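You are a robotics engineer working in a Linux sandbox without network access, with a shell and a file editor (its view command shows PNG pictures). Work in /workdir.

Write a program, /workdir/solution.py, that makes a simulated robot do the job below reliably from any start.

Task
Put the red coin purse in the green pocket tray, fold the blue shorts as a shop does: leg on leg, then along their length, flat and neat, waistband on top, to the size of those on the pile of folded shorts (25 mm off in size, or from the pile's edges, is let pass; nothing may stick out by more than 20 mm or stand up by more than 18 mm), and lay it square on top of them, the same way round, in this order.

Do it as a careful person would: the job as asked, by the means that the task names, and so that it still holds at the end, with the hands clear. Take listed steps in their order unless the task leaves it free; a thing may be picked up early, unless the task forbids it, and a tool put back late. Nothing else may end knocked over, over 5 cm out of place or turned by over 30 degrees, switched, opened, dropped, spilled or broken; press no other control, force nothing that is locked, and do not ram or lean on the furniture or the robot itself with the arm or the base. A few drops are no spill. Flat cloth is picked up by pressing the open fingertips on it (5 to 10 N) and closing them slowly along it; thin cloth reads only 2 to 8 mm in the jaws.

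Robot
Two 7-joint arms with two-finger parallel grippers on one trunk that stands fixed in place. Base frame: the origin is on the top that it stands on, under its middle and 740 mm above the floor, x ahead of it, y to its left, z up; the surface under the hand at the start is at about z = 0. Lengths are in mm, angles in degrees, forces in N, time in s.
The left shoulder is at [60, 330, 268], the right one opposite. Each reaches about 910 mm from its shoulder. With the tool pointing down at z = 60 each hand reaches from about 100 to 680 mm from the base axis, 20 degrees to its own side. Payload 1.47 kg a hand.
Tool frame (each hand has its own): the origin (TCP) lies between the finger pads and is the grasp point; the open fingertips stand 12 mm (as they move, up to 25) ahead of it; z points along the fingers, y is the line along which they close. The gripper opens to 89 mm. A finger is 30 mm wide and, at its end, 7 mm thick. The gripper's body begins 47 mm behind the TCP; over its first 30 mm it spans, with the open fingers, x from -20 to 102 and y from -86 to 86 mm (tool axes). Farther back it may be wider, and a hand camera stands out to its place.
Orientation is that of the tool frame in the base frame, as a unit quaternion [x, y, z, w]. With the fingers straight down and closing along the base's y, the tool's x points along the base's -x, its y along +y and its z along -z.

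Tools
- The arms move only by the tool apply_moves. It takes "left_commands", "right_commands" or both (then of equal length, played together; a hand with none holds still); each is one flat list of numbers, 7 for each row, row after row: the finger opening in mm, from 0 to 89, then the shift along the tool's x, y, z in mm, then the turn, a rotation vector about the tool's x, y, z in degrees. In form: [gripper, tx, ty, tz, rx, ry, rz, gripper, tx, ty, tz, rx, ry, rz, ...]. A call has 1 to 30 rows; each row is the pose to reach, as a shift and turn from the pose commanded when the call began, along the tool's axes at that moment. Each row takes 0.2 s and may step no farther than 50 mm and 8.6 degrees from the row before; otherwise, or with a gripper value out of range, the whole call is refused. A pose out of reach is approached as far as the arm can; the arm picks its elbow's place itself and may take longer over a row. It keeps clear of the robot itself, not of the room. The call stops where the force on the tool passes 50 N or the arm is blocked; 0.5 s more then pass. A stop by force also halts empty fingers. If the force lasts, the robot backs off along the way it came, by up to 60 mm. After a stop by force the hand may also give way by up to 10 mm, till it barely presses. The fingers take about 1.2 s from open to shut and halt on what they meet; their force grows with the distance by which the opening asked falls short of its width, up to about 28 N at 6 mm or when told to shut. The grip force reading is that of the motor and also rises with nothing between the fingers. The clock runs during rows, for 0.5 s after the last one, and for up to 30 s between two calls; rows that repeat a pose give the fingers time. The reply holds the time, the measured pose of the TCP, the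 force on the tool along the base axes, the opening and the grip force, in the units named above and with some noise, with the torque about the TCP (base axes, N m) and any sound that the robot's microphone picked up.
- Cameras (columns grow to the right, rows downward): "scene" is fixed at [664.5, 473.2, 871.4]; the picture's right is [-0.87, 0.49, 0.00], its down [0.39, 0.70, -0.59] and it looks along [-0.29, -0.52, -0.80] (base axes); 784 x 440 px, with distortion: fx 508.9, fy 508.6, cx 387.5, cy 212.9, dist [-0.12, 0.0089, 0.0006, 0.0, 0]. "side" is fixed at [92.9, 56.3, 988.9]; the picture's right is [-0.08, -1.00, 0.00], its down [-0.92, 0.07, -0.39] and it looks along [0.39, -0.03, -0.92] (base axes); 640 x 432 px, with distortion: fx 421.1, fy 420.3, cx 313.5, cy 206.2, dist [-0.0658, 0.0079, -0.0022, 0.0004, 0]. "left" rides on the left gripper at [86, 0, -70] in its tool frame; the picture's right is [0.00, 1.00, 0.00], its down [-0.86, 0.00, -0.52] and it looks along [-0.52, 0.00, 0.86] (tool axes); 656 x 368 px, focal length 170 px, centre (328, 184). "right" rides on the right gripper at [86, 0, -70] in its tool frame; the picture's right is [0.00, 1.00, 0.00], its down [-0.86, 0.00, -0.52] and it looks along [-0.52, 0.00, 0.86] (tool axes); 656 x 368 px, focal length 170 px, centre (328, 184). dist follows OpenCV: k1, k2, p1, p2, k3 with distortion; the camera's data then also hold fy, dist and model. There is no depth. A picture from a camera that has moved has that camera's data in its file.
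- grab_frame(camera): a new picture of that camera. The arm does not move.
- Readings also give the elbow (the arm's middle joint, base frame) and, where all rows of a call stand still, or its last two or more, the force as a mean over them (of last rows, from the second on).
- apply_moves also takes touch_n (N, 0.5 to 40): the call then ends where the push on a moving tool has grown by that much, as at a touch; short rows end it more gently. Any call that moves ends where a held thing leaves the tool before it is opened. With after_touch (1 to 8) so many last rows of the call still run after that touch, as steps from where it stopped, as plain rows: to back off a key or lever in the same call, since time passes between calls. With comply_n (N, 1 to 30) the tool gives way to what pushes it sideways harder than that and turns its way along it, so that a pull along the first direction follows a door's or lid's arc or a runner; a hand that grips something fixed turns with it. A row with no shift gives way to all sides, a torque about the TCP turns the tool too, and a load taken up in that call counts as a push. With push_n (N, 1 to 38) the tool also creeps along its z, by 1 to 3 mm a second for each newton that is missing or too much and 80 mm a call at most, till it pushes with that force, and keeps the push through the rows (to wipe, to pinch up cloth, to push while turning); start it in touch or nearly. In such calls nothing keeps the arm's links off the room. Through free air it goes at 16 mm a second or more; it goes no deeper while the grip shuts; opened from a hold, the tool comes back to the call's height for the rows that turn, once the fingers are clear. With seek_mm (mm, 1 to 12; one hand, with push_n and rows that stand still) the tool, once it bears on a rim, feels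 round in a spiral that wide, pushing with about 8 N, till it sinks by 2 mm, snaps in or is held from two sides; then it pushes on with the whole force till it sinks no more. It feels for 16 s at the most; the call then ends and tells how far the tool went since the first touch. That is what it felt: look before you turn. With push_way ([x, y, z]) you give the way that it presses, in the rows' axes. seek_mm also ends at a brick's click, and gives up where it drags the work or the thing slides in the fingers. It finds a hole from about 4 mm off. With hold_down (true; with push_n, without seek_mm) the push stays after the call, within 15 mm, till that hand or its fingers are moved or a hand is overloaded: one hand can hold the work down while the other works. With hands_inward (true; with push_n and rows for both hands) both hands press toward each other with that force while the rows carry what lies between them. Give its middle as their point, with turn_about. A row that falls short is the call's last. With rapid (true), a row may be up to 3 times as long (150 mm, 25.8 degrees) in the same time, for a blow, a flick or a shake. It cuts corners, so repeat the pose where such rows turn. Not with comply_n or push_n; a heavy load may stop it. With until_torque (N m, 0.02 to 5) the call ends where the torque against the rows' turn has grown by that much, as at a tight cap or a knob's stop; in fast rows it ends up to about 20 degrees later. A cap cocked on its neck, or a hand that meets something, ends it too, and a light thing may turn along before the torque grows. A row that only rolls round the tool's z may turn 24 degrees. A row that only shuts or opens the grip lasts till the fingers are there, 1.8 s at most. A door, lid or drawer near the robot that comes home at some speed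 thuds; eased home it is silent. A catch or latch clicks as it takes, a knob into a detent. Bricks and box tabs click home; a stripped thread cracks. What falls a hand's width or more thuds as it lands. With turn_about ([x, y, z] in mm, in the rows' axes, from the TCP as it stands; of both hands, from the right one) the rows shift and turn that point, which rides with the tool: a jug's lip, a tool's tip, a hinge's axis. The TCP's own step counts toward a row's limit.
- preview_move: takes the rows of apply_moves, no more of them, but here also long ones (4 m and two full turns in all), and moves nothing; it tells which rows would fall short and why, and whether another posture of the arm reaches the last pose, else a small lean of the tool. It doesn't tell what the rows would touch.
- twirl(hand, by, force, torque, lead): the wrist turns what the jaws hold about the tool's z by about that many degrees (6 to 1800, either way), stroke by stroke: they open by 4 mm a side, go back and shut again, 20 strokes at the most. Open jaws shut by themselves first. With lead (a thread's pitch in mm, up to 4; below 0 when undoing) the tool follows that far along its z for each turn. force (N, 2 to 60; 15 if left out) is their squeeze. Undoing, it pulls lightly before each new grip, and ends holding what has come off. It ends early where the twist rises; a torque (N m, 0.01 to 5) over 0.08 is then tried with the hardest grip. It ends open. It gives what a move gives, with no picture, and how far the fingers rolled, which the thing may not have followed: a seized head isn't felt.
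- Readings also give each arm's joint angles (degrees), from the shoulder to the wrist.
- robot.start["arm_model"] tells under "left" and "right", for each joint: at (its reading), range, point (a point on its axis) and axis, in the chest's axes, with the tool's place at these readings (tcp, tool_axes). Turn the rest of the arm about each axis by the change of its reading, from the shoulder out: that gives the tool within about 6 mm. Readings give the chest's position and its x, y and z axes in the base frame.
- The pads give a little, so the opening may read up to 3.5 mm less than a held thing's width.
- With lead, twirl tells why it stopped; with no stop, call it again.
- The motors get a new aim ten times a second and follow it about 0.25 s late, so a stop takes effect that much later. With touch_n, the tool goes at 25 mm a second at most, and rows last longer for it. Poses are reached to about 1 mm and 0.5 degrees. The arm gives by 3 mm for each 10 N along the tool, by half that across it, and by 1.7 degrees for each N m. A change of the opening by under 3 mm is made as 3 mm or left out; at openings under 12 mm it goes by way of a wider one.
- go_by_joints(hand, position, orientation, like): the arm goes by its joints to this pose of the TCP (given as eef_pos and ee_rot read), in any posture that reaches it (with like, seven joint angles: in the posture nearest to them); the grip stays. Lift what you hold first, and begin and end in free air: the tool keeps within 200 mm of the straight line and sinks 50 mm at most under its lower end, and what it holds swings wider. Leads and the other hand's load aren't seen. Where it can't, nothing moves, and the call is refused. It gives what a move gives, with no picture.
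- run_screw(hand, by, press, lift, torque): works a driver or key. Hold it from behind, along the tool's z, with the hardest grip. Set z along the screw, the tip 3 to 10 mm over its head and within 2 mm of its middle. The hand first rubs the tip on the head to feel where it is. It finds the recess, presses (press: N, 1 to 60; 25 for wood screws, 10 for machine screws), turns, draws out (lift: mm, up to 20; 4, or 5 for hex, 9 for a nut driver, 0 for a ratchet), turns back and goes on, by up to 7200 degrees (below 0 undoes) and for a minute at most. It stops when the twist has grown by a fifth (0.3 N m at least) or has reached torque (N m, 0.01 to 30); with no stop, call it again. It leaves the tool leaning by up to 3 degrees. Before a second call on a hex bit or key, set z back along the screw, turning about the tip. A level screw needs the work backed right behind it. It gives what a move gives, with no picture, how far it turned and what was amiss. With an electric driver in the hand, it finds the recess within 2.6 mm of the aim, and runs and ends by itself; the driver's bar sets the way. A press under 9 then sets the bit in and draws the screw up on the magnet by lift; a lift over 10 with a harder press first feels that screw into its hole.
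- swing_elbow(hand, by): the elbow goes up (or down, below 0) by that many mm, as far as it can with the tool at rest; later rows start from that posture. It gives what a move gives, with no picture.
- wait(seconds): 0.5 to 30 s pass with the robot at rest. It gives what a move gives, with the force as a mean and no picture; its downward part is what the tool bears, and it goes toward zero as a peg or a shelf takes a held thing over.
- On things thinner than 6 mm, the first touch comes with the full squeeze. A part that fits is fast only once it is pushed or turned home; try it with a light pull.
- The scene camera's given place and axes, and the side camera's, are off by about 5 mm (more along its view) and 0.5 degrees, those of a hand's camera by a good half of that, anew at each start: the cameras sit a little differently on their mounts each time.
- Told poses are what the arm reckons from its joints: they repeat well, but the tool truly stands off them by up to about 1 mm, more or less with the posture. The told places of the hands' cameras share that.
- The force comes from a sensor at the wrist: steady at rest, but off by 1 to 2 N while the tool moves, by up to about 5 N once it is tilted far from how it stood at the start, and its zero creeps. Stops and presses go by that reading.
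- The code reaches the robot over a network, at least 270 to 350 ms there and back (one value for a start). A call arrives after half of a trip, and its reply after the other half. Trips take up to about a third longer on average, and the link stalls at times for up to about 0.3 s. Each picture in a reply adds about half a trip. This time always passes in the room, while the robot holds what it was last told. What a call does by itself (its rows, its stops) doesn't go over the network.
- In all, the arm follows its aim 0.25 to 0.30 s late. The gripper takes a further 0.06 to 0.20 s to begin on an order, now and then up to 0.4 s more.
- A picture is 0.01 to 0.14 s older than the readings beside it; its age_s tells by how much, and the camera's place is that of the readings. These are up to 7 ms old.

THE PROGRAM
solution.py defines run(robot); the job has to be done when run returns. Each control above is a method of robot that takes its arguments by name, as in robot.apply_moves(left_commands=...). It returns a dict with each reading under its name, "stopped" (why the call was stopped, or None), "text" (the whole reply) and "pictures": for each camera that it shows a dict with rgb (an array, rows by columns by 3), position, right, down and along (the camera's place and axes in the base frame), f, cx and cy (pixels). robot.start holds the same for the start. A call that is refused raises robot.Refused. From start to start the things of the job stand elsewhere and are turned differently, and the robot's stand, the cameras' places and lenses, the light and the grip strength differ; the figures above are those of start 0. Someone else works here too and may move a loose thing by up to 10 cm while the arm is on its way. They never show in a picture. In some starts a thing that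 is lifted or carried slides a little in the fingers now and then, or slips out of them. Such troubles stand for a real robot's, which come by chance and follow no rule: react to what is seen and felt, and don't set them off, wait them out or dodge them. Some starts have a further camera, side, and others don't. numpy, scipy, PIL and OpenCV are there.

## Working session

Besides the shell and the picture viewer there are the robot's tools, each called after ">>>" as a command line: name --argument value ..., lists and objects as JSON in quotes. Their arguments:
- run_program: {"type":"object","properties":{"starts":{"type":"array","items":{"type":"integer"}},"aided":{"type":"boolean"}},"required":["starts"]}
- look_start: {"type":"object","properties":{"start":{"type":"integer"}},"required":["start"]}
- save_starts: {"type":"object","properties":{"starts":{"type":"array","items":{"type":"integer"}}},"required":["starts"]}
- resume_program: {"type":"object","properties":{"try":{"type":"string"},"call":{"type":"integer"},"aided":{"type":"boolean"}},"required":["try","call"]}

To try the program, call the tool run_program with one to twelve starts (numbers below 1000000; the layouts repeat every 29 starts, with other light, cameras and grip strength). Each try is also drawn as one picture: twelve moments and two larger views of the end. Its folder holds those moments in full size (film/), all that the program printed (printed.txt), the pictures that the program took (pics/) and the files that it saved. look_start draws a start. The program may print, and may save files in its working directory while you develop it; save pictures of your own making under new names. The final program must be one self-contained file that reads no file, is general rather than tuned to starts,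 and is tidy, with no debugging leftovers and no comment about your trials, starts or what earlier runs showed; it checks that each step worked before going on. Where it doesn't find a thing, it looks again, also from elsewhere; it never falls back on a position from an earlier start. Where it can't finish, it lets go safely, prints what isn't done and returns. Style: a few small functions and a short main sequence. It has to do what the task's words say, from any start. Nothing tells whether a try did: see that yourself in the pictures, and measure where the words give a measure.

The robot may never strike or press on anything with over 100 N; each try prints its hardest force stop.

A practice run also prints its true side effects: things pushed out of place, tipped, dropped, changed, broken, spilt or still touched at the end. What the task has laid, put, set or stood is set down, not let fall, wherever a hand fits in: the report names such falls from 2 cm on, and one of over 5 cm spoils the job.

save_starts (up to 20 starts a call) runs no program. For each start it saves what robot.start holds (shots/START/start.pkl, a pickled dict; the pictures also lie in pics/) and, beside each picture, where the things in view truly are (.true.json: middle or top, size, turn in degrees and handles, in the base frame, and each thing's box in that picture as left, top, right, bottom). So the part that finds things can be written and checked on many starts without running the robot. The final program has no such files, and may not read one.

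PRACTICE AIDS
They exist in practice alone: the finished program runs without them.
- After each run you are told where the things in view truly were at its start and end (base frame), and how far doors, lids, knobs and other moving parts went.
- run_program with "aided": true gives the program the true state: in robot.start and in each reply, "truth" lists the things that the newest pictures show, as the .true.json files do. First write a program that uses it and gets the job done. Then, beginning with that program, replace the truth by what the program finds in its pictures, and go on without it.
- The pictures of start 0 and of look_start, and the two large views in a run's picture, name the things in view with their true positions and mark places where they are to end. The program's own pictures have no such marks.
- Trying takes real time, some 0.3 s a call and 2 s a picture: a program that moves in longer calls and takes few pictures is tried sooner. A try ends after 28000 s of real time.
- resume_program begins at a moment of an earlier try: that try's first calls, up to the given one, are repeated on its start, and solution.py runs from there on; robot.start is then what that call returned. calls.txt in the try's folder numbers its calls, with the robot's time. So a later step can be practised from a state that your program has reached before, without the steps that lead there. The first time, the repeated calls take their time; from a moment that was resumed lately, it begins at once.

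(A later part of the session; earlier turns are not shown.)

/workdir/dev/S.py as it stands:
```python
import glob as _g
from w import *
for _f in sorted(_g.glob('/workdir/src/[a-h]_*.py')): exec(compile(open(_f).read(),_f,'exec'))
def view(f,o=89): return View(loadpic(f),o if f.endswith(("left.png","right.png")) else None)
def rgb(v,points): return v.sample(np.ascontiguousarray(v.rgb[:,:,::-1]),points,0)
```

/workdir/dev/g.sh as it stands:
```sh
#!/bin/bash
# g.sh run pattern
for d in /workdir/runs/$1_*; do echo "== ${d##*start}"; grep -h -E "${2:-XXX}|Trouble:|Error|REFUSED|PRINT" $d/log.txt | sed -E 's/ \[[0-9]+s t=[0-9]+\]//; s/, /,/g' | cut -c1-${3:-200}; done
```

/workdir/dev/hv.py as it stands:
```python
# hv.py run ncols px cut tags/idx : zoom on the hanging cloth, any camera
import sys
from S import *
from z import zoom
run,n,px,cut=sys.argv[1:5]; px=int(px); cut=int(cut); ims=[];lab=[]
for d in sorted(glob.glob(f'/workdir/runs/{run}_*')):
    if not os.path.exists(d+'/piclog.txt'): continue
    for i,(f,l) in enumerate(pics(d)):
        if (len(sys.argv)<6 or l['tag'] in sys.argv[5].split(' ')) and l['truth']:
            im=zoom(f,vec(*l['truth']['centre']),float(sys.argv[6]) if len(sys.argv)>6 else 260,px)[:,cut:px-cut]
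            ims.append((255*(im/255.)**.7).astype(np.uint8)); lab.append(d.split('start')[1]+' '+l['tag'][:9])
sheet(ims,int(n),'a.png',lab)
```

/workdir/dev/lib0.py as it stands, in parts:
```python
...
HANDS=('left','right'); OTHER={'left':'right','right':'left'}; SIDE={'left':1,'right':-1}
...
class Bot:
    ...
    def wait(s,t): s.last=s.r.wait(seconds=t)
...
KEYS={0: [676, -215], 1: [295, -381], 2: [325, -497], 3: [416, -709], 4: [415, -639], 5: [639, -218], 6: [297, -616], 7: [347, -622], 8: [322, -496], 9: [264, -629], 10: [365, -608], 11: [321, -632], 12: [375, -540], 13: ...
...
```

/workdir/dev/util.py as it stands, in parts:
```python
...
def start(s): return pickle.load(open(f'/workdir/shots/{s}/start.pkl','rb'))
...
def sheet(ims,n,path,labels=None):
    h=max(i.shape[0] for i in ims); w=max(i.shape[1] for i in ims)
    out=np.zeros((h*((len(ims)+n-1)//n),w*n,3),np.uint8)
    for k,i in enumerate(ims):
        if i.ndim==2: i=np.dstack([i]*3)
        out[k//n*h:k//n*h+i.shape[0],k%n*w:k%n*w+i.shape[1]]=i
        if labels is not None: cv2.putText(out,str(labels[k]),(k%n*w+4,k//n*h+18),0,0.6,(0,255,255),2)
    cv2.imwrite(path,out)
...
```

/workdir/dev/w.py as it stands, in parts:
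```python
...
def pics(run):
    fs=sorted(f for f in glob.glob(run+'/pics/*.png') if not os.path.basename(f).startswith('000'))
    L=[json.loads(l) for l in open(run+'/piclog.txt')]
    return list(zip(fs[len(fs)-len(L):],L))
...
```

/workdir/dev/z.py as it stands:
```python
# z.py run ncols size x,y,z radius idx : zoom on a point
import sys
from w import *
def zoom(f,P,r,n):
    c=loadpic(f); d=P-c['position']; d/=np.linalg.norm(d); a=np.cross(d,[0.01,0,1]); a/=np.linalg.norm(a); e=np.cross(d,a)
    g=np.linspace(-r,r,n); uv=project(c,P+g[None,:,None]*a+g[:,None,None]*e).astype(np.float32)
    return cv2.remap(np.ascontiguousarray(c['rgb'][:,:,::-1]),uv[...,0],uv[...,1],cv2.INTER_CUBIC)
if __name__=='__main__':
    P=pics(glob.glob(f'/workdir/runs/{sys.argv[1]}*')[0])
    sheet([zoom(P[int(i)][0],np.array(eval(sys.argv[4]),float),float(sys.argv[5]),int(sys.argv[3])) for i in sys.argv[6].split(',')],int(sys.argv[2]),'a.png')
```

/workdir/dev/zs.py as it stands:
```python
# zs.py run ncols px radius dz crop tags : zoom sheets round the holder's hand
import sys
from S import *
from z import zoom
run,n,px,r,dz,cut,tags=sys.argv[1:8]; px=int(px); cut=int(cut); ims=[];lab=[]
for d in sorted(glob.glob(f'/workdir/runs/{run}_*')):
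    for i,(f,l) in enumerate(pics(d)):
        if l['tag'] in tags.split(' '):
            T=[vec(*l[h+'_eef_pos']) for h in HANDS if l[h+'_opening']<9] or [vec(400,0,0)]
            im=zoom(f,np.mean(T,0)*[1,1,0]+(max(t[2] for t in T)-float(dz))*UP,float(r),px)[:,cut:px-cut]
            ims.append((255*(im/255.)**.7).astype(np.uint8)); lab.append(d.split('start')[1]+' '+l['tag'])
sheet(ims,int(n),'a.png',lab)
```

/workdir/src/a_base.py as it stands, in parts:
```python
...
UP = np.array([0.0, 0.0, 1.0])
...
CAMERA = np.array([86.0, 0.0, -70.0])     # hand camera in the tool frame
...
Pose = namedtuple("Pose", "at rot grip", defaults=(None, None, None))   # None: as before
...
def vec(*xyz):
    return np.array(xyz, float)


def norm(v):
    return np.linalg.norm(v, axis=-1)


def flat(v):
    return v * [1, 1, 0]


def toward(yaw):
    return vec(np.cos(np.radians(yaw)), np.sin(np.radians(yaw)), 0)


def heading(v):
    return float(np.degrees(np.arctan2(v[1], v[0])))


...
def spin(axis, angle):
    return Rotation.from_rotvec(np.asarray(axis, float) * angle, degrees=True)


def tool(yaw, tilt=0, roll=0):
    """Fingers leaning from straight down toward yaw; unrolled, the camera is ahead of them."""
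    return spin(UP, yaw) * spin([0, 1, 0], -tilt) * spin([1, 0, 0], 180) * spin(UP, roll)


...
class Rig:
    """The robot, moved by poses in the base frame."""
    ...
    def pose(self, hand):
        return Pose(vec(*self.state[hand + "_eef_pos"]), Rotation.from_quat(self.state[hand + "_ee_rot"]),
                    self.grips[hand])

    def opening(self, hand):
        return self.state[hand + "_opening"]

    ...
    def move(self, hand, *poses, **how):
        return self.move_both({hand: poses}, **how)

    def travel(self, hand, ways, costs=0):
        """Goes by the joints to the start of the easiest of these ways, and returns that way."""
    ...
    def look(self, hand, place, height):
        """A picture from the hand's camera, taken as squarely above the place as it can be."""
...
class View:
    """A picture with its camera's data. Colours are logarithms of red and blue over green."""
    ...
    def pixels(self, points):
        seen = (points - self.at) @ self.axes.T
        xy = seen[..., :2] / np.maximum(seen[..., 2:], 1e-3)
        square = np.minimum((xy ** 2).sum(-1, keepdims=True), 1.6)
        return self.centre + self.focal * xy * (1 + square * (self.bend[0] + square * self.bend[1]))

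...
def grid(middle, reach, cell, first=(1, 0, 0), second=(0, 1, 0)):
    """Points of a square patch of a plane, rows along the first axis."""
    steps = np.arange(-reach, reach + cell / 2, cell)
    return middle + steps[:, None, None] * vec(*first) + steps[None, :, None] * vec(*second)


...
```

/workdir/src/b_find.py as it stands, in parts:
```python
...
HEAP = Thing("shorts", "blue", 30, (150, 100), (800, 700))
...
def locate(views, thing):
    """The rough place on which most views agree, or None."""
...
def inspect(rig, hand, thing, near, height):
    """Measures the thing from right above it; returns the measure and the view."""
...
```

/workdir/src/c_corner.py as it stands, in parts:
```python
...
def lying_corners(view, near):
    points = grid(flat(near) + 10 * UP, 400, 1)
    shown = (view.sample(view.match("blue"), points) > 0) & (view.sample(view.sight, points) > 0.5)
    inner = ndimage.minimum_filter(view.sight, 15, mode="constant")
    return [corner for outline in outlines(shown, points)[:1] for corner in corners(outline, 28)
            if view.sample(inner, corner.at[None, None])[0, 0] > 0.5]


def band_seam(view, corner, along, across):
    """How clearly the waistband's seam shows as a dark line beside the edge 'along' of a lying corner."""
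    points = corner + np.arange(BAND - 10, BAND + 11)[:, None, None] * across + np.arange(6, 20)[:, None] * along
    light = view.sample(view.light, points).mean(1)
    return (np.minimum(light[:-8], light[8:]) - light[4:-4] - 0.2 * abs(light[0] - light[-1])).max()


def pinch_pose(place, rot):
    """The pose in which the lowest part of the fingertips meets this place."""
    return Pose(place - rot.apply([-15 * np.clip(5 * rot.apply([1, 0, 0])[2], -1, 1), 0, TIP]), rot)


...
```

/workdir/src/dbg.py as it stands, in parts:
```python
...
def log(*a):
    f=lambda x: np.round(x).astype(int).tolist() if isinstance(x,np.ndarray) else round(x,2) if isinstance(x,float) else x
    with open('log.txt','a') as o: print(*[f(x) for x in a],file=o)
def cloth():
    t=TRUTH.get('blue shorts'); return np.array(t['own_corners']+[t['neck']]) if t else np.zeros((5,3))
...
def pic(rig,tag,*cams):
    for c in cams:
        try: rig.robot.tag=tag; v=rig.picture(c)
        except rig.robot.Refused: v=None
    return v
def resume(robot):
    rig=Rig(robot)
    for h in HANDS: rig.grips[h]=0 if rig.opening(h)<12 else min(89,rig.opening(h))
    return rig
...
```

>>> resume_program --try "runs/035_start12" --call 47 --aided true

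```text
start 12: the program ran to its end; ended at 159 s after 24 calls; force stops 0; side effects: din shorts is still touched; picture: runs/038_start12/film.png
truly, at the start (base frame, mm): red coin purse middle [381.0, -217.0, 10.0], turned 143.0 degrees; din dish top [463.0, -66.0, 4.0], turned 125.0 degrees; blue shorts middle [375.0, -540.0, 34.0], its own corners (two of the hem, then the upper outer ends) [[389.0, -584.0, 1.0], [496.0, -511.0, 1.0], [442.0, -422.0, 5.0], [302.0, -475.0, 2.0]], the middle of its top edge [429.0, -484.0, 1.0], 18% lying open; green pocket tray middle [463.0, -66.0, 11.0], turned 125.0 degrees; folded beige shorts middle [666.0, -202.0, 30.0], turned 48.0 degrees; folded grey shorts middle [688.0, -206.0, 14.0], turned 46.0 degrees; linen board middle [670.0, -201.0, 3.0], turned 47.0 degrees
truly, at the end (base frame, mm): red coin purse middle [387.0, -196.0, 10.0], turned 127.0 degrees; din dish top [463.0, -65.0, 4.0], turned 125.0 degrees; blue shorts middle [302.0, 87.0, 329.0], its own corners (two of the hem, then the upper outer ends) [[310.0, 190.0, 67.0], [335.0, 136.0, 59.0], [295.0, 149.0, 545.0], [289.0, 181.0, 555.0]], the middle of its top edge [290.0, 23.0, 584.0], 8% lying open
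```

```bash
cd /workdir/dev; ./g.sh "038" "^[A-Z0-9]{3,} |!"; python3 hv.py 038 6 320 35
```

```text
== 12
REL 10,20,20,166,0 [[10,201,-498],[56,131,-509]] [0,-3,-1]
REL 0,20,20,166,0 [[43,228,-470],[52,169,-484]] [0,-4,-2]
REL 10,0,20,176,0 [[-1,206,-497],[47,134,-508]] [0,-11,1]
REL 10,20,20,172,35 [[30,205,-496],[54,131,-509]] [1,-14,1]
REL 10,20,20,172,-35 [[12,201,-502],[63,137,-506]] [-1,-16,1]
REL 10,-12,10,172,0 [[-7,197,-504],[41,129,-514]] [1,-13,2]
REL 10,20,20,172,0 [[17,195,-503],[54,130,-511]] [0,-10,1]
REL shakev [[10,182,-513],[42,133,-520]] [0,-5,0]
REL shakeu [[11,187,-512],[52,139,-518]] [0,-4,-1]
REL shakez [[14,184,-514],[44,134,-520]] [0,-3,-1]
REL swing [[20,190,-510],[47,136,-518]] [0,-1,-1]
REL rest [[18,190,-510],[43,136,-519]] [0,-1,-1]
```

View /workdir/dev/a.png

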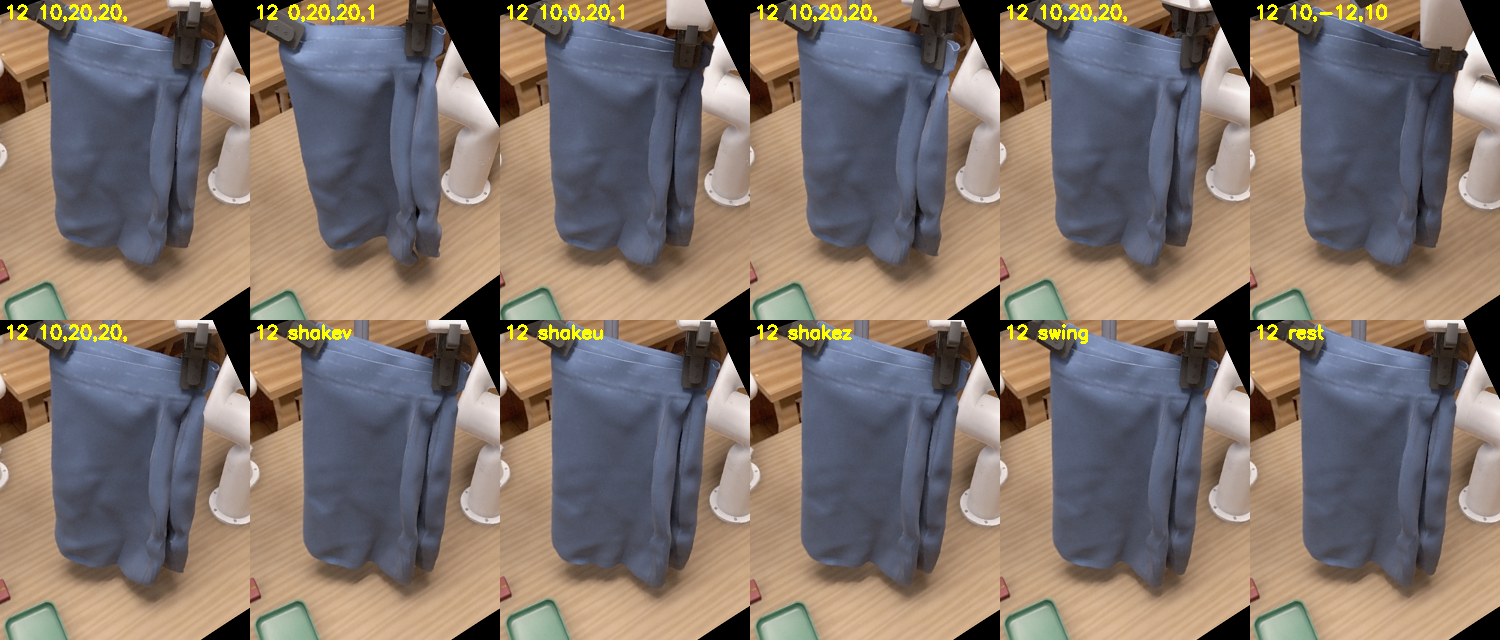

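```bash
cd /workdir/dev; cat > m13.py <<'E'
from S import *
from z import zoom
def enh(im):
    g=cv2.cvtColor(im,cv2.COLOR_BGR2LAB); g[...,0]=cv2.createCLAHE(3,(4,4)).apply(g[...,0]); return cv2.cvtColor(g,cv2.COLOR_LAB2BGR)
def marks(im,v,g,l):
    uv=v.pixels(g); t=l['truth']
    for p in t['own_corners'][2:]+[t['neck']]:
        d=norm(uv-v.pixels(vec(*p))); k=np.unravel_index(d.argmin(),d.shape)
        if d.min()<2: cv2.circle(im,(int(k[1]),int(k[0])),3,(0,0,255),1)
    return im
if __name__=='__main__':
  rows=[]
  for s,i in((1,13),(12,9),(16,13)):
    f,l=pics(f'/workdir/runs/030_start{s}')[i]; v=view(f); g=grid(vec(230,0,5),225,.9,(-1,0,0),(0,-1,0))[130:340,:500]
    rows.append(marks(enh(rgb(v,g)),v,g,l))
  r2=[]
  for run,i,k in(('030_start12',1,3),('030_start12',2,3),('029_start12',4,2),('029_start3',4,2),('030_start27',4,2),('028_start3',None,2)):
    P=pics('/workdir/runs/'+run); f,l=P[i] if i else [p for p in P if p[1]['tag']=='in'][0]; v=view(f); W=vec(*l['truth']['own_corners'][k]); d=(W-v.at)/norm(W-v.at); a=np.cross(d,[0.01,0,1]); a/=norm(a)
    g=grid(W,60,.48,np.cross(d,a),a)[:250,:250]; r2.append(marks(enh(rgb(v,g)),v,g,l))
  cv2.imwrite('a.png',np.vstack([np.hstack(rows),np.hstack(r2)]))
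E
python3 m13.py
```

```text
(no output)
```

View /workdir/dev/a.png

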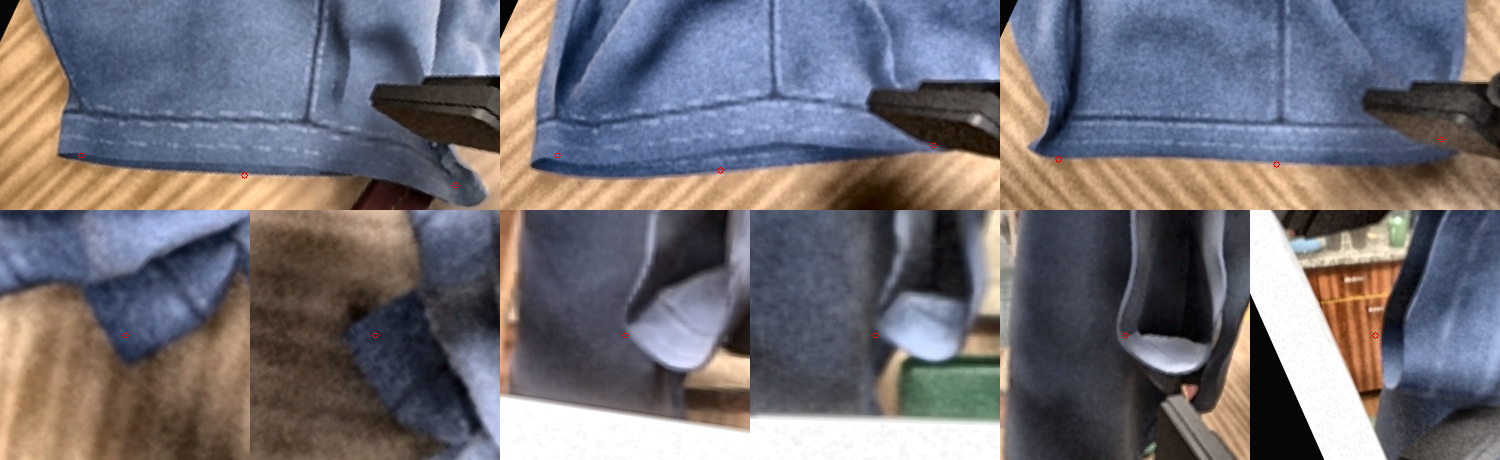

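```bash
cd /workdir/src; grep -E "look|lay_band" ../runs/030_start12/log.txt | tail -3 | cut -c1-90; cat > x2.py <<'E'
def run(robot):
    rig=resume(robot); h='right'; r=tool(0,10); E=Pose(vec(170,0,170),tool(0,22),89)
    def see(t): rig.move(h,Pose(rig.pose(h).at+40*UP),E); pic(rig,t,h); log('REL',t,cloth()[2:])
    for P,f in((vec(222,-10,0),0),(vec(222,-10,0),2),(vec(222,-10,0),6)):
        p=pinch_pose(P,tool(0))
        rig.move(h,Pose(p.at+50*UP,p.rot,20),Pose(p.at+14*UP),Pose())
        if f:
            rig.move(h,Pose(p.at-15*UP),step=5,touch_n=f)
            rig.move(h,Pose(),Pose(rig.pose(h).at+vec(0,25,0)),step=6,push_n=f)
        else: rig.move(h,Pose(p.at+5*UP),Pose(p.at+vec(0,25,5)),step=6)
        see(str(f))
E
./mk x2.py; cat > ../dev/bv.py <<'E'
import sys
from m13 import *
ims=[];lab=[]
for d in sorted(glob.glob(f'/workdir/runs/{sys.argv[1]}_*')):
  if os.path.exists(d+'/piclog.txt'):
    for f,l in pics(d):
        if len(sys.argv)<3 or l['tag'] in sys.argv[2].split(' '):
            v=view(f); g=grid(vec(230,0,5),225,.9,(-1,0,0),(0,-1,0))[150:340,:500]; ims.append(marks(enh(rgb(v,g)),v,g,l)); lab.append(d.split('start')[1]+' '+l['tag'])
sheet(ims,3,'a.png',lab)
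E
```

```text
#28 [254s t=68] lay_band L(200 165 128) o=50.4 F(-0 0 -0) q(26 -53 27 172 24 61 -79) R(200
#30 [258s t=73] look* R(193 -47 202) o=50.4 F(-0 -0 0) q(51 -51 15 168 20 40 -14) 
#31   pic9 right look [[491,-258,24],[457,28,2],[199,165,20],[207,-166,2],[185,27,2]] 80.0
```

>>> resume_program --try "runs/030_start12" --call 32 --aided true

```text
start 12: the program ran to its end; ended at 98 s after 14 calls; force stops 0; side effects: none; picture: runs/039_start12/film.png
truly, at the start (base frame, mm): red coin purse middle [381.0, -217.0, 10.0], turned 143.0 degrees; din dish top [463.0, -66.0, 4.0], turned 125.0 degrees; blue shorts middle [375.0, -540.0, 34.0], its own corners (two of the hem, then the upper outer ends) [[389.0, -584.0, 1.0], [496.0, -511.0, 1.0], [442.0, -422.0, 5.0], [302.0, -475.0, 2.0]], the middle of its top edge [429.0, -484.0, 1.0], 18% lying open; green pocket tray middle [463.0, -66.0, 11.0], turned 125.0 degrees; folded beige shorts middle [666.0, -202.0, 30.0], turned 48.0 degrees; folded grey shorts middle [688.0, -206.0, 14.0], turned 46.0 degrees; linen board middle [670.0, -201.0, 3.0], turned 47.0 degrees
truly, at the end (base frame, mm): red coin purse middle [381.0, -217.0, 10.0], turned 143.0 degrees; din dish top [463.0, -65.0, 4.0], turned 125.0 degrees; blue shorts middle [355.0, -30.0, 17.0], its own corners (two of the hem, then the upper outer ends) [[488.0, -278.0, 17.0], [457.0, 28.0, 2.0], [203.0, 175.0, 18.0], [178.0, -102.0, 1.0]], the middle of its top edge [182.0, 60.0, 24.0], 55% lying open; green pocket tray middle [463.0, -65.0, 11.0], turned 125.0 degrees
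```

```bash
cd /workdir/dev; ./g.sh "039" "^[A-Z0-9]{3,} | run " 70; python3 bv.py 039
```

```text
== 12
#1 run R(222 -10 38) o=20.4 F(-0 0 2) q(50 2 14 152 -1 26 64) 
#2 run R(222 15 29) o=20.4 F(-0 -1 1) q(51 7 14 147 -4 26 67) 
REL 0 [[201,170,19],[189,-142,2],[183,41,2]]
#5 run R(222 -11 38) o=19.6 F(-0 0 -0) q(51 2 12 152 -1 26 64) 
#6 run R(222 -10 30) o=19.6 F(0 0 2) q(51 4 12 152 -2 24 64) stopped i
#7 run R(222 15 30) o=20.0 F(0 -1 1) q(52 7 12 147 -3 26 67) 
REL 2 [[203,175,18],[180,-123,1],[181,51,2]]
#10 run R(222 -10 38) o=20.4 F(-0 0 0) q(52 2 11 152 -1 26 64) 
#11 run R(222 -10 30) o=20.4 F(-0 -0 2) q(52 4 11 152 -2 25 65) stoppe
#12 run R(222 14 29) o=20.8 F(-0 -3 6) q(53 7 11 147 -4 26 68) 
REL 6 [[203,175,18],[178,-102,1],[182,60,24]]
```

View /workdir/dev/a.png

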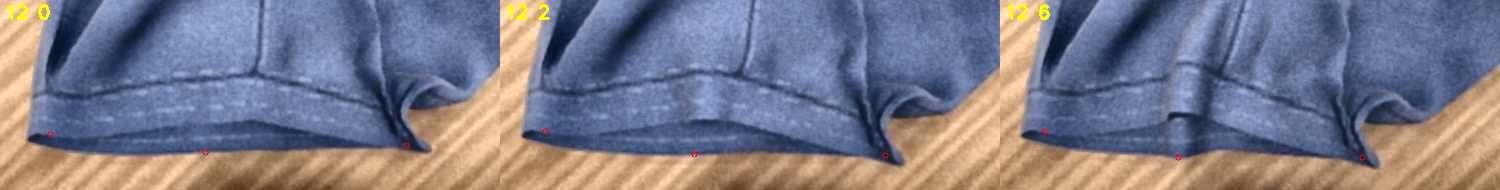

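```bash
cd /workdir/src; grep -h "^KEYS" ../dev/lib0.py >> dbg.py; cat >> dbg.py <<'E'
def layout():
    c=TRUTH['blue shorts']['centre']
    return min(KEYS,key=lambda k:np.hypot(KEYS[k][0]-c[0],KEYS[k][1]-c[1]))
E
cat > x4.py <<'E'
# a inner finger, b outer finger, e meeting point, tilt, lean (hand leans outboard), along seam
VAR={2:(12,24,-6,45,0,15),3:(35,10,12,45,0,15),4:(30,30,0,45,0,15),6:(20,12,20,45,0,15),7:(30,12,30,0,0,20),8:(23,13,5,0,0,20),
     9:(22,4,-4,0,0,20),10:(14,20,14,0,0,20),11:(20,14,22,0,25,20),12:(20,14,12,0,45,20),13:(45,15,15,0,0,20),15:(16,12,8,30,15,18)}
def run(robot):
    rig=Rig(robot); a,b,e,tilt,lean,s=VAR[layout()]; h,o='right','left'
    views=[View(p,rig.opening(n) if n in HANDS else None) for n,p in robot.start['pictures'].items()]
    H=vec(450,-60,730); R=tool(-50,100)
    rig.travel(o,[[Pose(H-330*toward(-50)-200*UP-R.apply(CAMERA),R)]])
    heap,view=inspect(rig,h,HEAP,locate(views,HEAP),380); rough=lying_corners(view,heap.at)[0]
    view=rig.look(h,rough.at,270); c=min(lying_corners(view,rough.at),key=lambda c:c.flaw+norm(c.at-rough.at)/20)
    band,seam=max((c.before,c.after),(c.after,c.before),key=lambda E:band_seam(view,c.at,*E))
    log('VAR',a,b,e,tilt,lean,s,'W3 from corner',np.array([(cloth()[3]-c.at)@d for d in(band,seam)]))
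    n=np.cross(seam,UP); band=n*np.sign(n@band)
    r=spin(np.cross(band,UP),lean)*tool(heading(seam),tilt); sl=np.sin(np.radians(lean))
    p=pinch_pose(flat(c.at)+s*seam+(a-b)/2*band+UP*sl*((a+b)/2+7),r); w=a+b
    rig.travel(h,[[Pose(p.at+120*UP,r),p]])
    rig.move(h,Pose(p.at+50*UP,r,w),Pose(p.at+14*UP),Pose()); rig.move(h,Pose(p.at-15*UP),step=5,touch_n=4)
    q=rig.pose(h).at; d=(e-(a-b)/2)*band-UP*sl*w/2
    rig.move(h,Pose(),*[Pose(q+d*k/8,grip=w*(1-k/8)) for k in range(1,9)],Pose(),Pose(),push_n=7,push_way=r.inv().apply(-UP).tolist())
    pic(rig,'a',h); rig.move(h,Pose(p.at+120*UP)); rig.move(h,Pose(flat(p.at)+520*UP))
    rig.move(h,Pose(H,tool(40,75,125)),calm=8); rig.wait(2); pic(rig,'on',o)
    k=cloth(); z=spin(UP,50).apply(k-H); log('REL',rig.opening(h),'CW2',int(norm(k[4]-k[2])),'C',z[4],'W2',z[2],'W3tool',rig.pose(h).rot.inv().apply(k[3]-H))
E
./mk x4.py
```

```text
(no output)
```

>>> run_program --starts '[2,3,4,6,7,8,9,10,11,12,13,15]' --aided true

```text
start 2: the program ran to its end; ended at 0 s after 1 calls; force stops 0; side effects: none; picture: runs/040_start2/film.png
truly, at the start (base frame, mm): red coin purse middle [323.0, -221.0, 10.0], turned 144.0 degrees; din dish top [438.0, 50.0, 4.0], turned 126.0 degrees; blue shorts middle [325.0, -497.0, 34.0], its own corners (two of the hem, then the upper outer ends) [[351.0, -536.0, 1.0], [434.0, -436.0, 1.0], [357.0, -365.0, 5.0], [237.0, -455.0, 2.0]], the middle of its top edge [362.0, -428.0, 1.0], 18% lying open; green pocket tray middle [438.0, 50.0, 11.0], turned 126.0 degrees; folded beige shorts middle [599.0, -144.0, 30.0], turned 50.0 degrees; folded grey shorts middle [620.0, -147.0, 14.0], turned 48.0 degrees; linen board middle [604.0, -142.0, 3.0], turned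 49.0 degrees
truly, at the end (base frame, mm): red coin purse middle [323.0, -221.0, 10.0], turned 144.0 degrees; din dish top [438.0, 50.0, 4.0], turned 126.0 degrees; blue shorts middle [325.0, -497.0, 34.0], its own corners (two of the hem, then the upper outer ends) [[351.0, -536.0, 1.0], [434.0, -436.0, 1.0], [357.0, -365.0, 5.0], [237.0, -455.0, 2.0]], the middle of its top edge [362.0, -428.0, 1.0], 18% lying open; green pocket tray middle [438.0, 50.0, 11.0], turned 126.0 degrees; folded beige shorts middle [599.0, -144.0, 30.0], turned 50.0 degrees; folded grey shorts middle [620.0, -147.0, 14.0], turned 48.0 degrees; linen board middle [604.0, -142.0, 3.0], turned 49.0 degrees

start 3: the program ran to its end; ended at 0 s after 1 calls; force stops 0; side effects: none; picture: runs/040_start3/film.png
truly, at the start (base frame, mm): red coin purse middle [383.0, -444.0, 10.0], turned 132.0 degrees; din dish top [454.0, -200.0, 4.0], turned 131.0 degrees; blue shorts middle [416.0, -709.0, 34.0], its own corners (two of the hem, then the upper outer ends) [[444.0, -746.0, 1.0], [520.0, -640.0, 1.0], [440.0, -575.0, 5.0], [325.0, -671.0, 2.0]], the middle of its top edge [448.0, -638.0, 1.0], 18% lying open; green pocket tray middle [454.0, -200.0, 11.0], turned 131.0 degrees; folded beige shorts middle [655.0, -358.0, 30.0], turned 43.0 degrees; folded grey shorts middle [677.0, -365.0, 14.0], turned 41.0 degrees; linen board middle [660.0, -357.0, 3.0], turned 42.0 degrees
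truly, at the end (base frame, mm): red coin purse middle [383.0, -444.0, 10.0], turned 132.0 degrees; din dish top [454.0, -200.0, 4.0], turned 131.0 degrees; blue shorts middle [416.0, -709.0, 34.0], its own corners (two of the hem, then the upper outer ends) [[444.0, -746.0, 1.0], [520.0, -640.0, 1.0], [440.0, -575.0, 5.0], [325.0, -671.0, 2.0]], the middle of its top edge [448.0, -638.0, 1.0], 18% lying open; green pocket tray middle [454.0, -200.0, 11.0], turned 131.0 degrees; folded beige shorts middle [655.0, -358.0, 30.0], turned 43.0 degrees; folded grey shorts middle [677.0, -365.0, 14.0], turned 41.0 degrees; linen board middle [660.0, -357.0, 3.0], turned 42.0 degrees

start 4: the program ran to its end; ended at 0 s after 1 calls; force stops 0; side effects: none; picture: runs/040_start4/film.png
truly, at the start (base frame, mm): red coin purse middle [362.0, -324.0, 10.0], turned 133.0 degrees; din dish top [521.0, -79.0, 4.0], turned 148.0 degrees; blue shorts middle [415.0, -639.0, 34.0], its own corners (two of the hem, then the upper outer ends) [[443.0, -676.0, 1.0], [520.0, -571.0, 1.0], [440.0, -505.0, 5.0], [324.0, -600.0, 2.0]], the middle of its top edge [448.0, -568.0, 1.0], 18% lying open; green pocket tray middle [521.0, -79.0, 11.0], turned 148.0 degrees; folded beige shorts middle [664.0, -282.0, 30.0], turned 49.0 degrees; folded grey shorts middle [685.0, -285.0, 14.0], turned 47.0 degrees; linen board middle [669.0, -280.0, 3.0], turned 48.0 degrees
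truly, at the end (base frame, mm): red coin purse middle [362.0, -324.0, 10.0], turned 133.0 degrees; din dish top [521.0, -79.0, 4.0], turned 148.0 degrees; blue shorts middle [415.0, -639.0, 34.0], its own corners (two of the hem, then the upper outer ends) [[443.0, -676.0, 1.0], [520.0, -571.0, 1.0], [440.0, -505.0, 5.0], [324.0, -600.0, 2.0]], the middle of its top edge [448.0, -568.0, 1.0], 18% lying open; green pocket tray middle [521.0, -79.0, 11.0], turned 148.0 degrees; folded beige shorts middle [664.0, -282.0, 30.0], turned 49.0 degrees; folded grey shorts middle [685.0, -285.0, 14.0], turned 47.0 degrees; linen board middle [669.0, -280.0, 3.0], turned 48.0 degrees

start 6: the program ran to its end; ended at 1 s after 1 calls; force stops 0; side effects: none; picture: runs/040_start6/film.png
truly, at the start (base frame, mm): red coin purse middle [308.0, -361.0, 10.0], turned 161.0 degrees; din dish top [374.0, -154.0, 4.0], turned 164.0 degrees; blue shorts middle [297.0, -616.0, 34.0], its own corners (two of the hem, then the upper outer ends) [[309.0, -661.0, 1.0], [420.0, -594.0, 1.0], [371.0, -502.0, 5.0], [228.0, -547.0, 2.0]], the middle of its top edge [355.0, -563.0, 1.0], 18% lying open; folded beige shorts middle [582.0, -308.0, 30.0], turned 47.0 degrees; folded grey shorts middle [605.0, -311.0, 14.0], turned 44.0 degrees; green pocket tray middle [374.0, -154.0, 11.0], turned 164.0 degrees; linen board middle [586.0, -307.0, 3.0], turned 46.0 degrees
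truly, at the end (base frame, mm): red coin purse middle [308.0, -361.0, 10.0], turned 161.0 degrees; din dish top [374.0, -154.0, 4.0], turned 164.0 degrees; blue shorts middle [297.0, -616.0, 34.0], its own corners (two of the hem, then the upper outer ends) [[309.0, -661.0, 1.0], [420.0, -594.0, 1.0], [371.0, -502.0, 5.0], [228.0, -547.0, 2.0]], the middle of its top edge [355.0, -563.0, 1.0], 18% lying open; folded beige shorts middle [582.0, -308.0, 30.0], turned 47.0 degrees; folded grey shorts middle [605.0, -311.0, 14.0], turned 44.0 degrees; green pocket tray middle [374.0, -154.0, 11.0], turned 164.0 degrees; linen board middle [586.0, -307.0, 3.0], turned 46.0 degrees

start 7: the program ran to its end; ended at 0 s after 1 calls; force stops 0; side effects: none; picture: runs/040_start7/film.png
truly, at the start (base frame, mm): red coin purse middle [340.0, -341.0, 10.0], turned 115.0 degrees; din dish top [422.0, -88.0, 4.0], turned 152.0 degrees; blue shorts middle [347.0, -622.0, 34.0], its own corners (two of the hem, then the upper outer ends) [[373.0, -660.0, 1.0], [454.0, -559.0, 1.0], [377.0, -489.0, 5.0], [258.0, -581.0, 2.0]], the middle of its top edge [383.0, -552.0, 1.0], 18% lying open; green pocket tray middle [422.0, -88.0, 11.0], turned 152.0 degrees; folded beige shorts middle [586.0, -278.0, 30.0], turned 45.0 degrees; folded grey shorts middle [609.0, -282.0, 14.0], turned 42.0 degrees; linen board middle [591.0, -276.0, 3.0], turned 44.0 degrees
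truly, at the end (base frame, mm): red coin purse middle [340.0, -341.0, 10.0], turned 115.0 degrees; din dish top [422.0, -88.0, 4.0], turned 152.0 degrees; blue shorts middle [347.0, -622.0, 34.0], its own corners (two of the hem, then the upper outer ends) [[373.0, -660.0, 1.0], [454.0, -559.0, 1.0], [377.0, -489.0, 5.0], [258.0, -581.0, 2.0]], the middle of its top edge [383.0, -552.0, 1.0], 18% lying open; green pocket tray middle [422.0, -88.0, 11.0], turned 152.0 degrees; folded beige shorts middle [586.0, -278.0, 30.0], turned 45.0 degrees; folded grey shorts middle [609.0, -282.0, 14.0], turned 42.0 degrees; linen board middle [591.0, -276.0, 3.0], turned 44.0 degrees

start 8: the program ran to its end; ended at 0 s after 1 calls; force stops 0; side effects: none; picture: runs/040_start8/film.png
truly, at the start (base frame, mm): red coin purse middle [338.0, -187.0, 10.0], turned 138.0 degrees; din dish top [415.0, -25.0, 4.0], turned 104.0 degrees; blue shorts middle [322.0, -496.0, 34.0], its own corners (two of the hem, then the upper outer ends) [[337.0, -541.0, 1.0], [442.0, -464.0, 1.0], [386.0, -377.0, 5.0], [247.0, -432.0, 2.0]], the middle of its top edge [375.0, -439.0, 1.0], 18% lying open; green pocket tray middle [415.0, -25.0, 11.0], turned 104.0 degrees; folded beige shorts middle [635.0, -178.0, 30.0], turned 45.0 degrees; folded grey shorts middle [659.0, -182.0, 14.0], turned 42.0 degrees; linen board middle [640.0, -177.0, 3.0], turned 44.0 degrees
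truly, at the end (base frame, mm): red coin purse middle [338.0, -187.0, 10.0], turned 138.0 degrees; din dish top [415.0, -25.0, 4.0], turned 104.0 degrees; blue shorts middle [322.0, -496.0, 34.0], its own corners (two of the hem, then the upper outer ends) [[337.0, -541.0, 1.0], [442.0, -464.0, 1.0], [386.0, -377.0, 5.0], [247.0, -432.0, 2.0]], the middle of its top edge [375.0, -439.0, 1.0], 18% lying open; green pocket tray middle [415.0, -25.0, 11.0], turned 104.0 degrees; folded beige shorts middle [635.0, -178.0, 30.0], turned 45.0 degrees; folded grey shorts middle [659.0, -182.0, 14.0], turned 42.0 degrees; linen board middle [640.0, -177.0, 3.0], turned 44.0 degrees

start 9: the program ran to its end; ended at 0 s after 1 calls; force stops 0; side effects: none; picture: runs/040_start9/film.png
truly, at the start (base frame, mm): red coin purse middle [280.0, -371.0, 10.0], turned 152.0 degrees; din dish top [370.0, -146.0, 4.0], turned 143.0 degrees; blue shorts middle [264.0, -629.0, 34.0], its own corners (two of the hem, then the upper outer ends) [[294.0, -665.0, 1.0], [364.0, -555.0, 1.0], [279.0, -494.0, 5.0], [171.0, -597.0, 2.0]], the middle of its top edge [292.0, -556.0, 1.0], 18% lying open; green pocket tray middle [370.0, -146.0, 11.0], turned 143.0 degrees
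truly, at the end (base frame, mm): red coin purse middle [280.0, -371.0, 10.0], turned 152.0 degrees; din dish top [370.0, -146.0, 4.0], turned 143.0 degrees; blue shorts middle [264.0, -629.0, 34.0], its own corners (two of the hem, then the upper outer ends) [[294.0, -665.0, 1.0], [364.0, -555.0, 1.0], [279.0, -494.0, 5.0], [171.0, -597.0, 2.0]], the middle of its top edge [292.0, -556.0, 1.0], 18% lying open; green pocket tray middle [370.0, -146.0, 11.0], turned 143.0 degrees

start 10: the program ran to its end; ended at 0 s after 1 calls; force stops 0; side effects: none; picture: runs/040_start10/film.png
truly, at the start (base frame, mm): red coin purse middle [333.0, -242.0, 10.0], turned 104.0 degrees; din dish top [441.0, -101.0, 4.0], turned 135.0 degrees; blue shorts middle [365.0, -608.0, 34.0], its own corners (two of the hem, then the upper outer ends) [[386.0, -650.0, 1.0], [480.0, -561.0, 1.0], [413.0, -481.0, 5.0], [282.0, -555.0, 2.0]], the middle of its top edge [410.0, -545.0, 1.0], 18% lying open; green pocket tray middle [441.0, -101.0, 11.0], turned 135.0 degrees; folded beige shorts middle [632.0, -239.0, 30.0], turned 47.0 degrees; folded grey shorts middle [655.0, -242.0, 14.0], turned 44.0 degrees; linen board middle [637.0, -238.0, 3.0], turned 46.0 degrees
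truly, at the end (base frame, mm): red coin purse middle [333.0, -242.0, 10.0], turned 104.0 degrees; din dish top [441.0, -101.0, 4.0], turned 135.0 degrees; blue shorts middle [365.0, -608.0, 34.0], its own corners (two of the hem, then the upper outer ends) [[386.0, -650.0, 1.0], [480.0, -561.0, 1.0], [413.0, -481.0, 5.0], [282.0, -555.0, 2.0]], the middle of its top edge [410.0, -545.0, 1.0], 18% lying open; green pocket tray middle [441.0, -101.0, 11.0], turned 135.0 degrees; folded beige shorts middle [632.0, -239.0, 30.0], turned 47.0 degrees; folded grey shorts middle [655.0, -242.0, 14.0], turned 44.0 degrees; linen board middle [637.0, -238.0, 3.0], turned 46.0 degrees

start 11: the program ran to its end; ended at 0 s after 1 calls; force stops 0; side effects: none; picture: runs/040_start11/film.png
truly, at the start (base frame, mm): red coin purse middle [301.0, -341.0, 10.0], turned 126.0 degrees; din dish top [377.0, -142.0, 4.0], turned 121.0 degrees; blue shorts middle [321.0, -632.0, 34.0], its own corners (two of the hem, then the upper outer ends) [[351.0, -668.0, 1.0], [423.0, -560.0, 1.0], [340.0, -497.0, 5.0], [229.0, -598.0, 2.0]], the middle of its top edge [351.0, -560.0, 1.0], 18% lying open; green pocket tray middle [377.0, -142.0, 11.0], turned 121.0 degrees; folded beige shorts middle [580.0, -292.0, 30.0], turned 49.0 degrees
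truly, at the end (base frame, mm): red coin purse middle [301.0, -341.0, 10.0], turned 126.0 degrees; din dish top [377.0, -142.0, 4.0], turned 121.0 degrees; blue shorts middle [321.0, -632.0, 34.0], its own corners (two of the hem, then the upper outer ends) [[351.0, -668.0, 1.0], [423.0, -560.0, 1.0], [340.0, -497.0, 5.0], [229.0, -598.0, 2.0]], the middle of its top edge [351.0, -560.0, 1.0], 18% lying open; green pocket tray middle [377.0, -142.0, 11.0], turned 121.0 degrees; folded beige shorts middle [580.0, -292.0, 30.0], turned 49.0 degrees

start 12: the program ran to its end; ended at 0 s after 1 calls; force stops 0; side effects: none; picture: runs/040_start12/film.png
truly, at the start (base frame, mm): red coin purse middle [381.0, -217.0, 10.0], turned 143.0 degrees; din dish top [463.0, -66.0, 4.0], turned 125.0 degrees; blue shorts middle [375.0, -540.0, 34.0], its own corners (two of the hem, then the upper outer ends) [[389.0, -584.0, 1.0], [496.0, -511.0, 1.0], [442.0, -422.0, 5.0], [302.0, -475.0, 2.0]], the middle of its top edge [429.0, -484.0, 1.0], 18% lying open; green pocket tray middle [463.0, -66.0, 11.0], turned 125.0 degrees; folded beige shorts middle [666.0, -202.0, 30.0], turned 48.0 degrees; folded grey shorts middle [688.0, -206.0, 14.0], turned 46.0 degrees; linen board middle [670.0, -201.0, 3.0], turned 47.0 degrees
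truly, at the end (base frame, mm): red coin purse middle [381.0, -217.0, 10.0], turned 143.0 degrees; din dish top [463.0, -66.0, 4.0], turned 125.0 degrees; blue shorts middle [375.0, -540.0, 34.0], its own corners (two of the hem, then the upper outer ends) [[389.0, -584.0, 1.0], [496.0, -511.0, 1.0], [442.0, -422.0, 5.0], [302.0, -475.0, 2.0]], the middle of its top edge [429.0, -484.0, 1.0], 18% lying open; green pocket tray middle [463.0, -66.0, 11.0], turned 125.0 degrees; folded beige shorts middle [666.0, -202.0, 30.0], turned 48.0 degrees; folded grey shorts middle [688.0, -206.0, 14.0], turned 46.0 degrees; linen board middle [670.0, -201.0, 3.0], turned 47.0 degrees

start 13: the program ran to its end; ended at 0 s after 1 calls; force stops 0; side effects: none; picture: runs/040_start13/film.png
truly, at the start (base frame, mm): red coin purse middle [415.0, -291.0, 10.0], turned 158.0 degrees; din dish top [471.0, -53.0, 4.0], turned 143.0 degrees; blue shorts middle [437.0, -523.0, 34.0], its own corners (two of the hem, then the upper outer ends) [[461.0, -562.0, 1.0], [547.0, -464.0, 1.0], [472.0, -391.0, 6.0], [349.0, -478.0, 2.0]], the middle of its top edge [476.0, -455.0, 1.0], 18% lying open; green pocket tray middle [471.0, -53.0, 11.0], turned 143.0 degrees; folded beige shorts middle [655.0, -219.0, 30.0], turned 46.0 degrees; folded grey shorts middle [678.0, -222.0, 14.0], turned 44.0 degrees; linen board middle [660.0, -218.0, 3.0], turned 45.0 degrees
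truly, at the end (base frame, mm): red coin purse middle [415.0, -291.0, 10.0], turned 158.0 degrees; din dish top [471.0, -53.0, 4.0], turned 143.0 degrees; blue shorts middle [437.0, -523.0, 34.0], its own corners (two of the hem, then the upper outer ends) [[461.0, -562.0, 1.0], [547.0, -464.0, 1.0], [472.0, -391.0, 6.0], [349.0, -478.0, 2.0]], the middle of its top edge [476.0, -455.0, 1.0], 18% lying open; green pocket tray middle [471.0, -53.0, 11.0], turned 143.0 degrees; folded beige shorts middle [655.0, -219.0, 30.0], turned 46.0 degrees; folded grey shorts middle [678.0, -222.0, 14.0], turned 44.0 degrees; linen board middle [660.0, -218.0, 3.0], turned 45.0 degrees

start 15: the program ran to its end; ended at 0 s after 1 calls; force stops 0; side effects: none; picture: runs/040_start15/film.png
truly, at the start (base frame, mm): red coin purse middle [265.0, -402.0, 10.0], turned 148.0 degrees; din dish top [392.0, -136.0, 4.0], turned 137.0 degrees; blue shorts middle [295.0, -666.0, 34.0], its own corners (two of the hem, then the upper outer ends) [[326.0, -701.0, 1.0], [393.0, -589.0, 1.0], [308.0, -531.0, 5.0], [201.0, -637.0, 2.0]], the middle of its top edge [322.0, -593.0, 1.0], 18% lying open; green pocket tray middle [392.0, -136.0, 11.0], turned 137.0 degrees; folded beige shorts middle [562.0, -313.0, 30.0], turned 45.0 degrees
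truly, at the end (base frame, mm): red coin purse middle [265.0, -402.0, 10.0], turned 148.0 degrees; din dish top [392.0, -136.0, 4.0], turned 137.0 degrees; blue shorts middle [295.0, -666.0, 34.0], its own corners (two of the hem, then the upper outer ends) [[326.0, -701.0, 1.0], [393.0, -589.0, 1.0], [308.0, -531.0, 5.0], [201.0, -637.0, 2.0]], the middle of its top edge [322.0, -593.0, 1.0], 18% lying open; green pocket tray middle [392.0, -136.0, 11.0], turned 137.0 degrees; folded beige shorts middle [562.0, -313.0, 30.0], turned 45.0 degrees
```

```bash
cd /workdir/dev; ./g.sh "040" "^[A-Z0-9]{3,} " | tr '\n' ' ' | sed 's/== /\n/g'; python3 zs.py 040 12 330 220 230 103 on
```

```text
10 #1 run REFUSED it found no way there; nothing moved left [292,129,457] [31,-87,14,172,123,18,-107] CRASH Traceback (most recent call last): <run_path>.Trouble: the left arm found no way 
11 #1 run REFUSED it found no way there; nothing moved left [292,129,457] [31,-87,14,172,123,18,-107] CRASH Traceback (most recent call last): <run_path>.Trouble: the left arm found no way 
12 #1 run REFUSED it found no way there; nothing moved left [292,129,457] [31,-87,14,172,123,18,-107] CRASH Traceback (most recent call last): <run_path>.Trouble: the left arm found no way 
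13 #1 run REFUSED it found no way there; nothing moved left [292,129,457] [31,-87,14,172,123,18,-107] CRASH Traceback (most recent call last): <run_path>.Trouble: the left arm found no way 
15 #1 run REFUSED it found no way there; nothing moved left [292,129,457] [31,-87,14,172,123,18,-107] CRASH Traceback (most recent call last): <run_path>.Trouble: the left arm found no way 
2 #1 run REFUSED it found no way there; nothing moved left [292,129,457] [31,-87,14,172,123,18,-107] CRASH Traceback (most recent call last): <run_path>.Trouble: the left arm found no way 
3 #1 run REFUSED it found no way there; nothing moved left [292,129,457] [31,-87,14,172,123,18,-107] CRASH Traceback (most recent call last): <run_path>.Trouble: the left arm found no way 
4 #1 run REFUSED it found no way there; nothing moved left [292,129,457] [31,-87,14,172,123,18,-107] CRASH Traceback (most recent call last): <run_path>.Trouble: the left arm found no way 
6 #1 run REFUSED it found no way there; nothing moved left [292,129,457] [31,-87,14,172,123,18,-107] CRASH Traceback (most recent call last): <run_path>.Trouble: the left arm found no way 
7 #1 run REFUSED it found no way there; nothing moved left [292,129,457] [31,-87,14,172,123,18,-107] CRASH Traceback (most recent call last): <run_path>.Trouble: the left arm found no way 
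8 #1 run REFUSED it found no way there; nothing moved left [292,129,457] [31,-87,14,172,123,18,-107] CRASH Traceback (most recent call last): <run_path>.Trouble: the left arm found no way 
9 #1 run REFUSED it found no way there; nothing moved left [292,129,457] [31,-87,14,172,123,18,-107] CRASH Traceback (most recent call last): <run_path>.Trouble: the left arm found no way Traceback (most recent call last):
  File "/workdir/dev/zs.py", line 7, in <module>
    for i,(f,l) in enumerate(pics(d)):
                             ~~~~^^^
  File "/workdir/dev/w.py", line 7, in pics
    L=[json.loads(l) for l in open(run+'/piclog.txt')]
                              ~~~~^^^^^^^^^^^^^^^^^^^
FileNotFoundError: [Errno 2] No such file or directory: '/workdir/runs/040_start10/piclog.txt'
```

View /workdir/dev/a.png

```text
The path /workdir/dev/a.png does not exist. Please provide a valid path.
```

```bash
cd /workdir/src; sed -i 's/-200\*UP-R.apply/-70*UP-R.apply/' x4.py; ./mk x4.py
```

```text
(no output)
```

>>> run_program --starts '[3,11]' --aided true

```text
start 3: the program ran to its end; ended at 0 s after 1 calls; force stops 0; side effects: none; picture: runs/041_start3/film.png
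truly, at the start (base frame, mm): red coin purse middle [383.0, -444.0, 10.0], turned 132.0 degrees; din dish top [454.0, -200.0, 4.0], turned 131.0 degrees; blue shorts middle [416.0, -709.0, 34.0], its own corners (two of the hem, then the upper outer ends) [[444.0, -746.0, 1.0], [520.0, -640.0, 1.0], [440.0, -575.0, 5.0], [325.0, -671.0, 2.0]], the middle of its top edge [448.0, -638.0, 1.0], 18% lying open; green pocket tray middle [454.0, -200.0, 11.0], turned 131.0 degrees; folded beige shorts middle [655.0, -358.0, 30.0], turned 43.0 degrees; folded grey shorts middle [677.0, -365.0, 14.0], turned 41.0 degrees; linen board middle [660.0, -357.0, 3.0], turned 42.0 degrees
truly, at the end (base frame, mm): red coin purse middle [383.0, -444.0, 10.0], turned 132.0 degrees; din dish top [454.0, -200.0, 4.0], turned 131.0 degrees; blue shorts middle [416.0, -709.0, 34.0], its own corners (two of the hem, then the upper outer ends) [[444.0, -746.0, 1.0], [520.0, -640.0, 1.0], [440.0, -575.0, 5.0], [325.0, -671.0, 2.0]], the middle of its top edge [448.0, -638.0, 1.0], 18% lying open; green pocket tray middle [454.0, -200.0, 11.0], turned 131.0 degrees; folded beige shorts middle [655.0, -358.0, 30.0], turned 43.0 degrees; folded grey shorts middle [677.0, -365.0, 14.0], turned 41.0 degrees; linen board middle [660.0, -357.0, 3.0], turned 42.0 degrees

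start 11: the program ran to its end; ended at 0 s after 1 calls; force stops 0; side effects: none; picture: runs/041_start11/film.png
truly, at the start (base frame, mm): red coin purse middle [301.0, -341.0, 10.0], turned 126.0 degrees; din dish top [377.0, -142.0, 4.0], turned 121.0 degrees; blue shorts middle [321.0, -632.0, 34.0], its own corners (two of the hem, then the upper outer ends) [[351.0, -668.0, 1.0], [423.0, -560.0, 1.0], [340.0, -497.0, 5.0], [229.0, -598.0, 2.0]], the middle of its top edge [351.0, -560.0, 1.0], 18% lying open; green pocket tray middle [377.0, -142.0, 11.0], turned 121.0 degrees; folded beige shorts middle [580.0, -292.0, 30.0], turned 49.0 degrees
truly, at the end (base frame, mm): red coin purse middle [301.0, -341.0, 10.0], turned 126.0 degrees; din dish top [377.0, -142.0, 4.0], turned 121.0 degrees; blue shorts middle [321.0, -632.0, 34.0], its own corners (two of the hem, then the upper outer ends) [[351.0, -668.0, 1.0], [423.0, -560.0, 1.0], [340.0, -497.0, 5.0], [229.0, -598.0, 2.0]], the middle of its top edge [351.0, -560.0, 1.0], 18% lying open; green pocket tray middle [377.0, -142.0, 11.0], turned 121.0 degrees; folded beige shorts middle [580.0, -292.0, 30.0], turned 49.0 degrees
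```

```bash
cd /workdir/dev; ./g.sh "041" "^[A-Z0-9]{3,} " | tr '\n' ' ' | sed 's/== /\n/g'
```

```text
11 #1 run REFUSED it found no way there; nothing moved left [292,129,587] [54,-75,-13,164,-10,-10,-3] CRASH Traceback (most recent call last): <run_path>.Trouble: the left arm found no way 
3 #1 run REFUSED it found no way there; nothing moved left [292,129,587] [54,-75,-13,164,-10,-10,-2] CRASH Traceback (most recent call last): <run_path>.Trouble: the left arm found no way 
```

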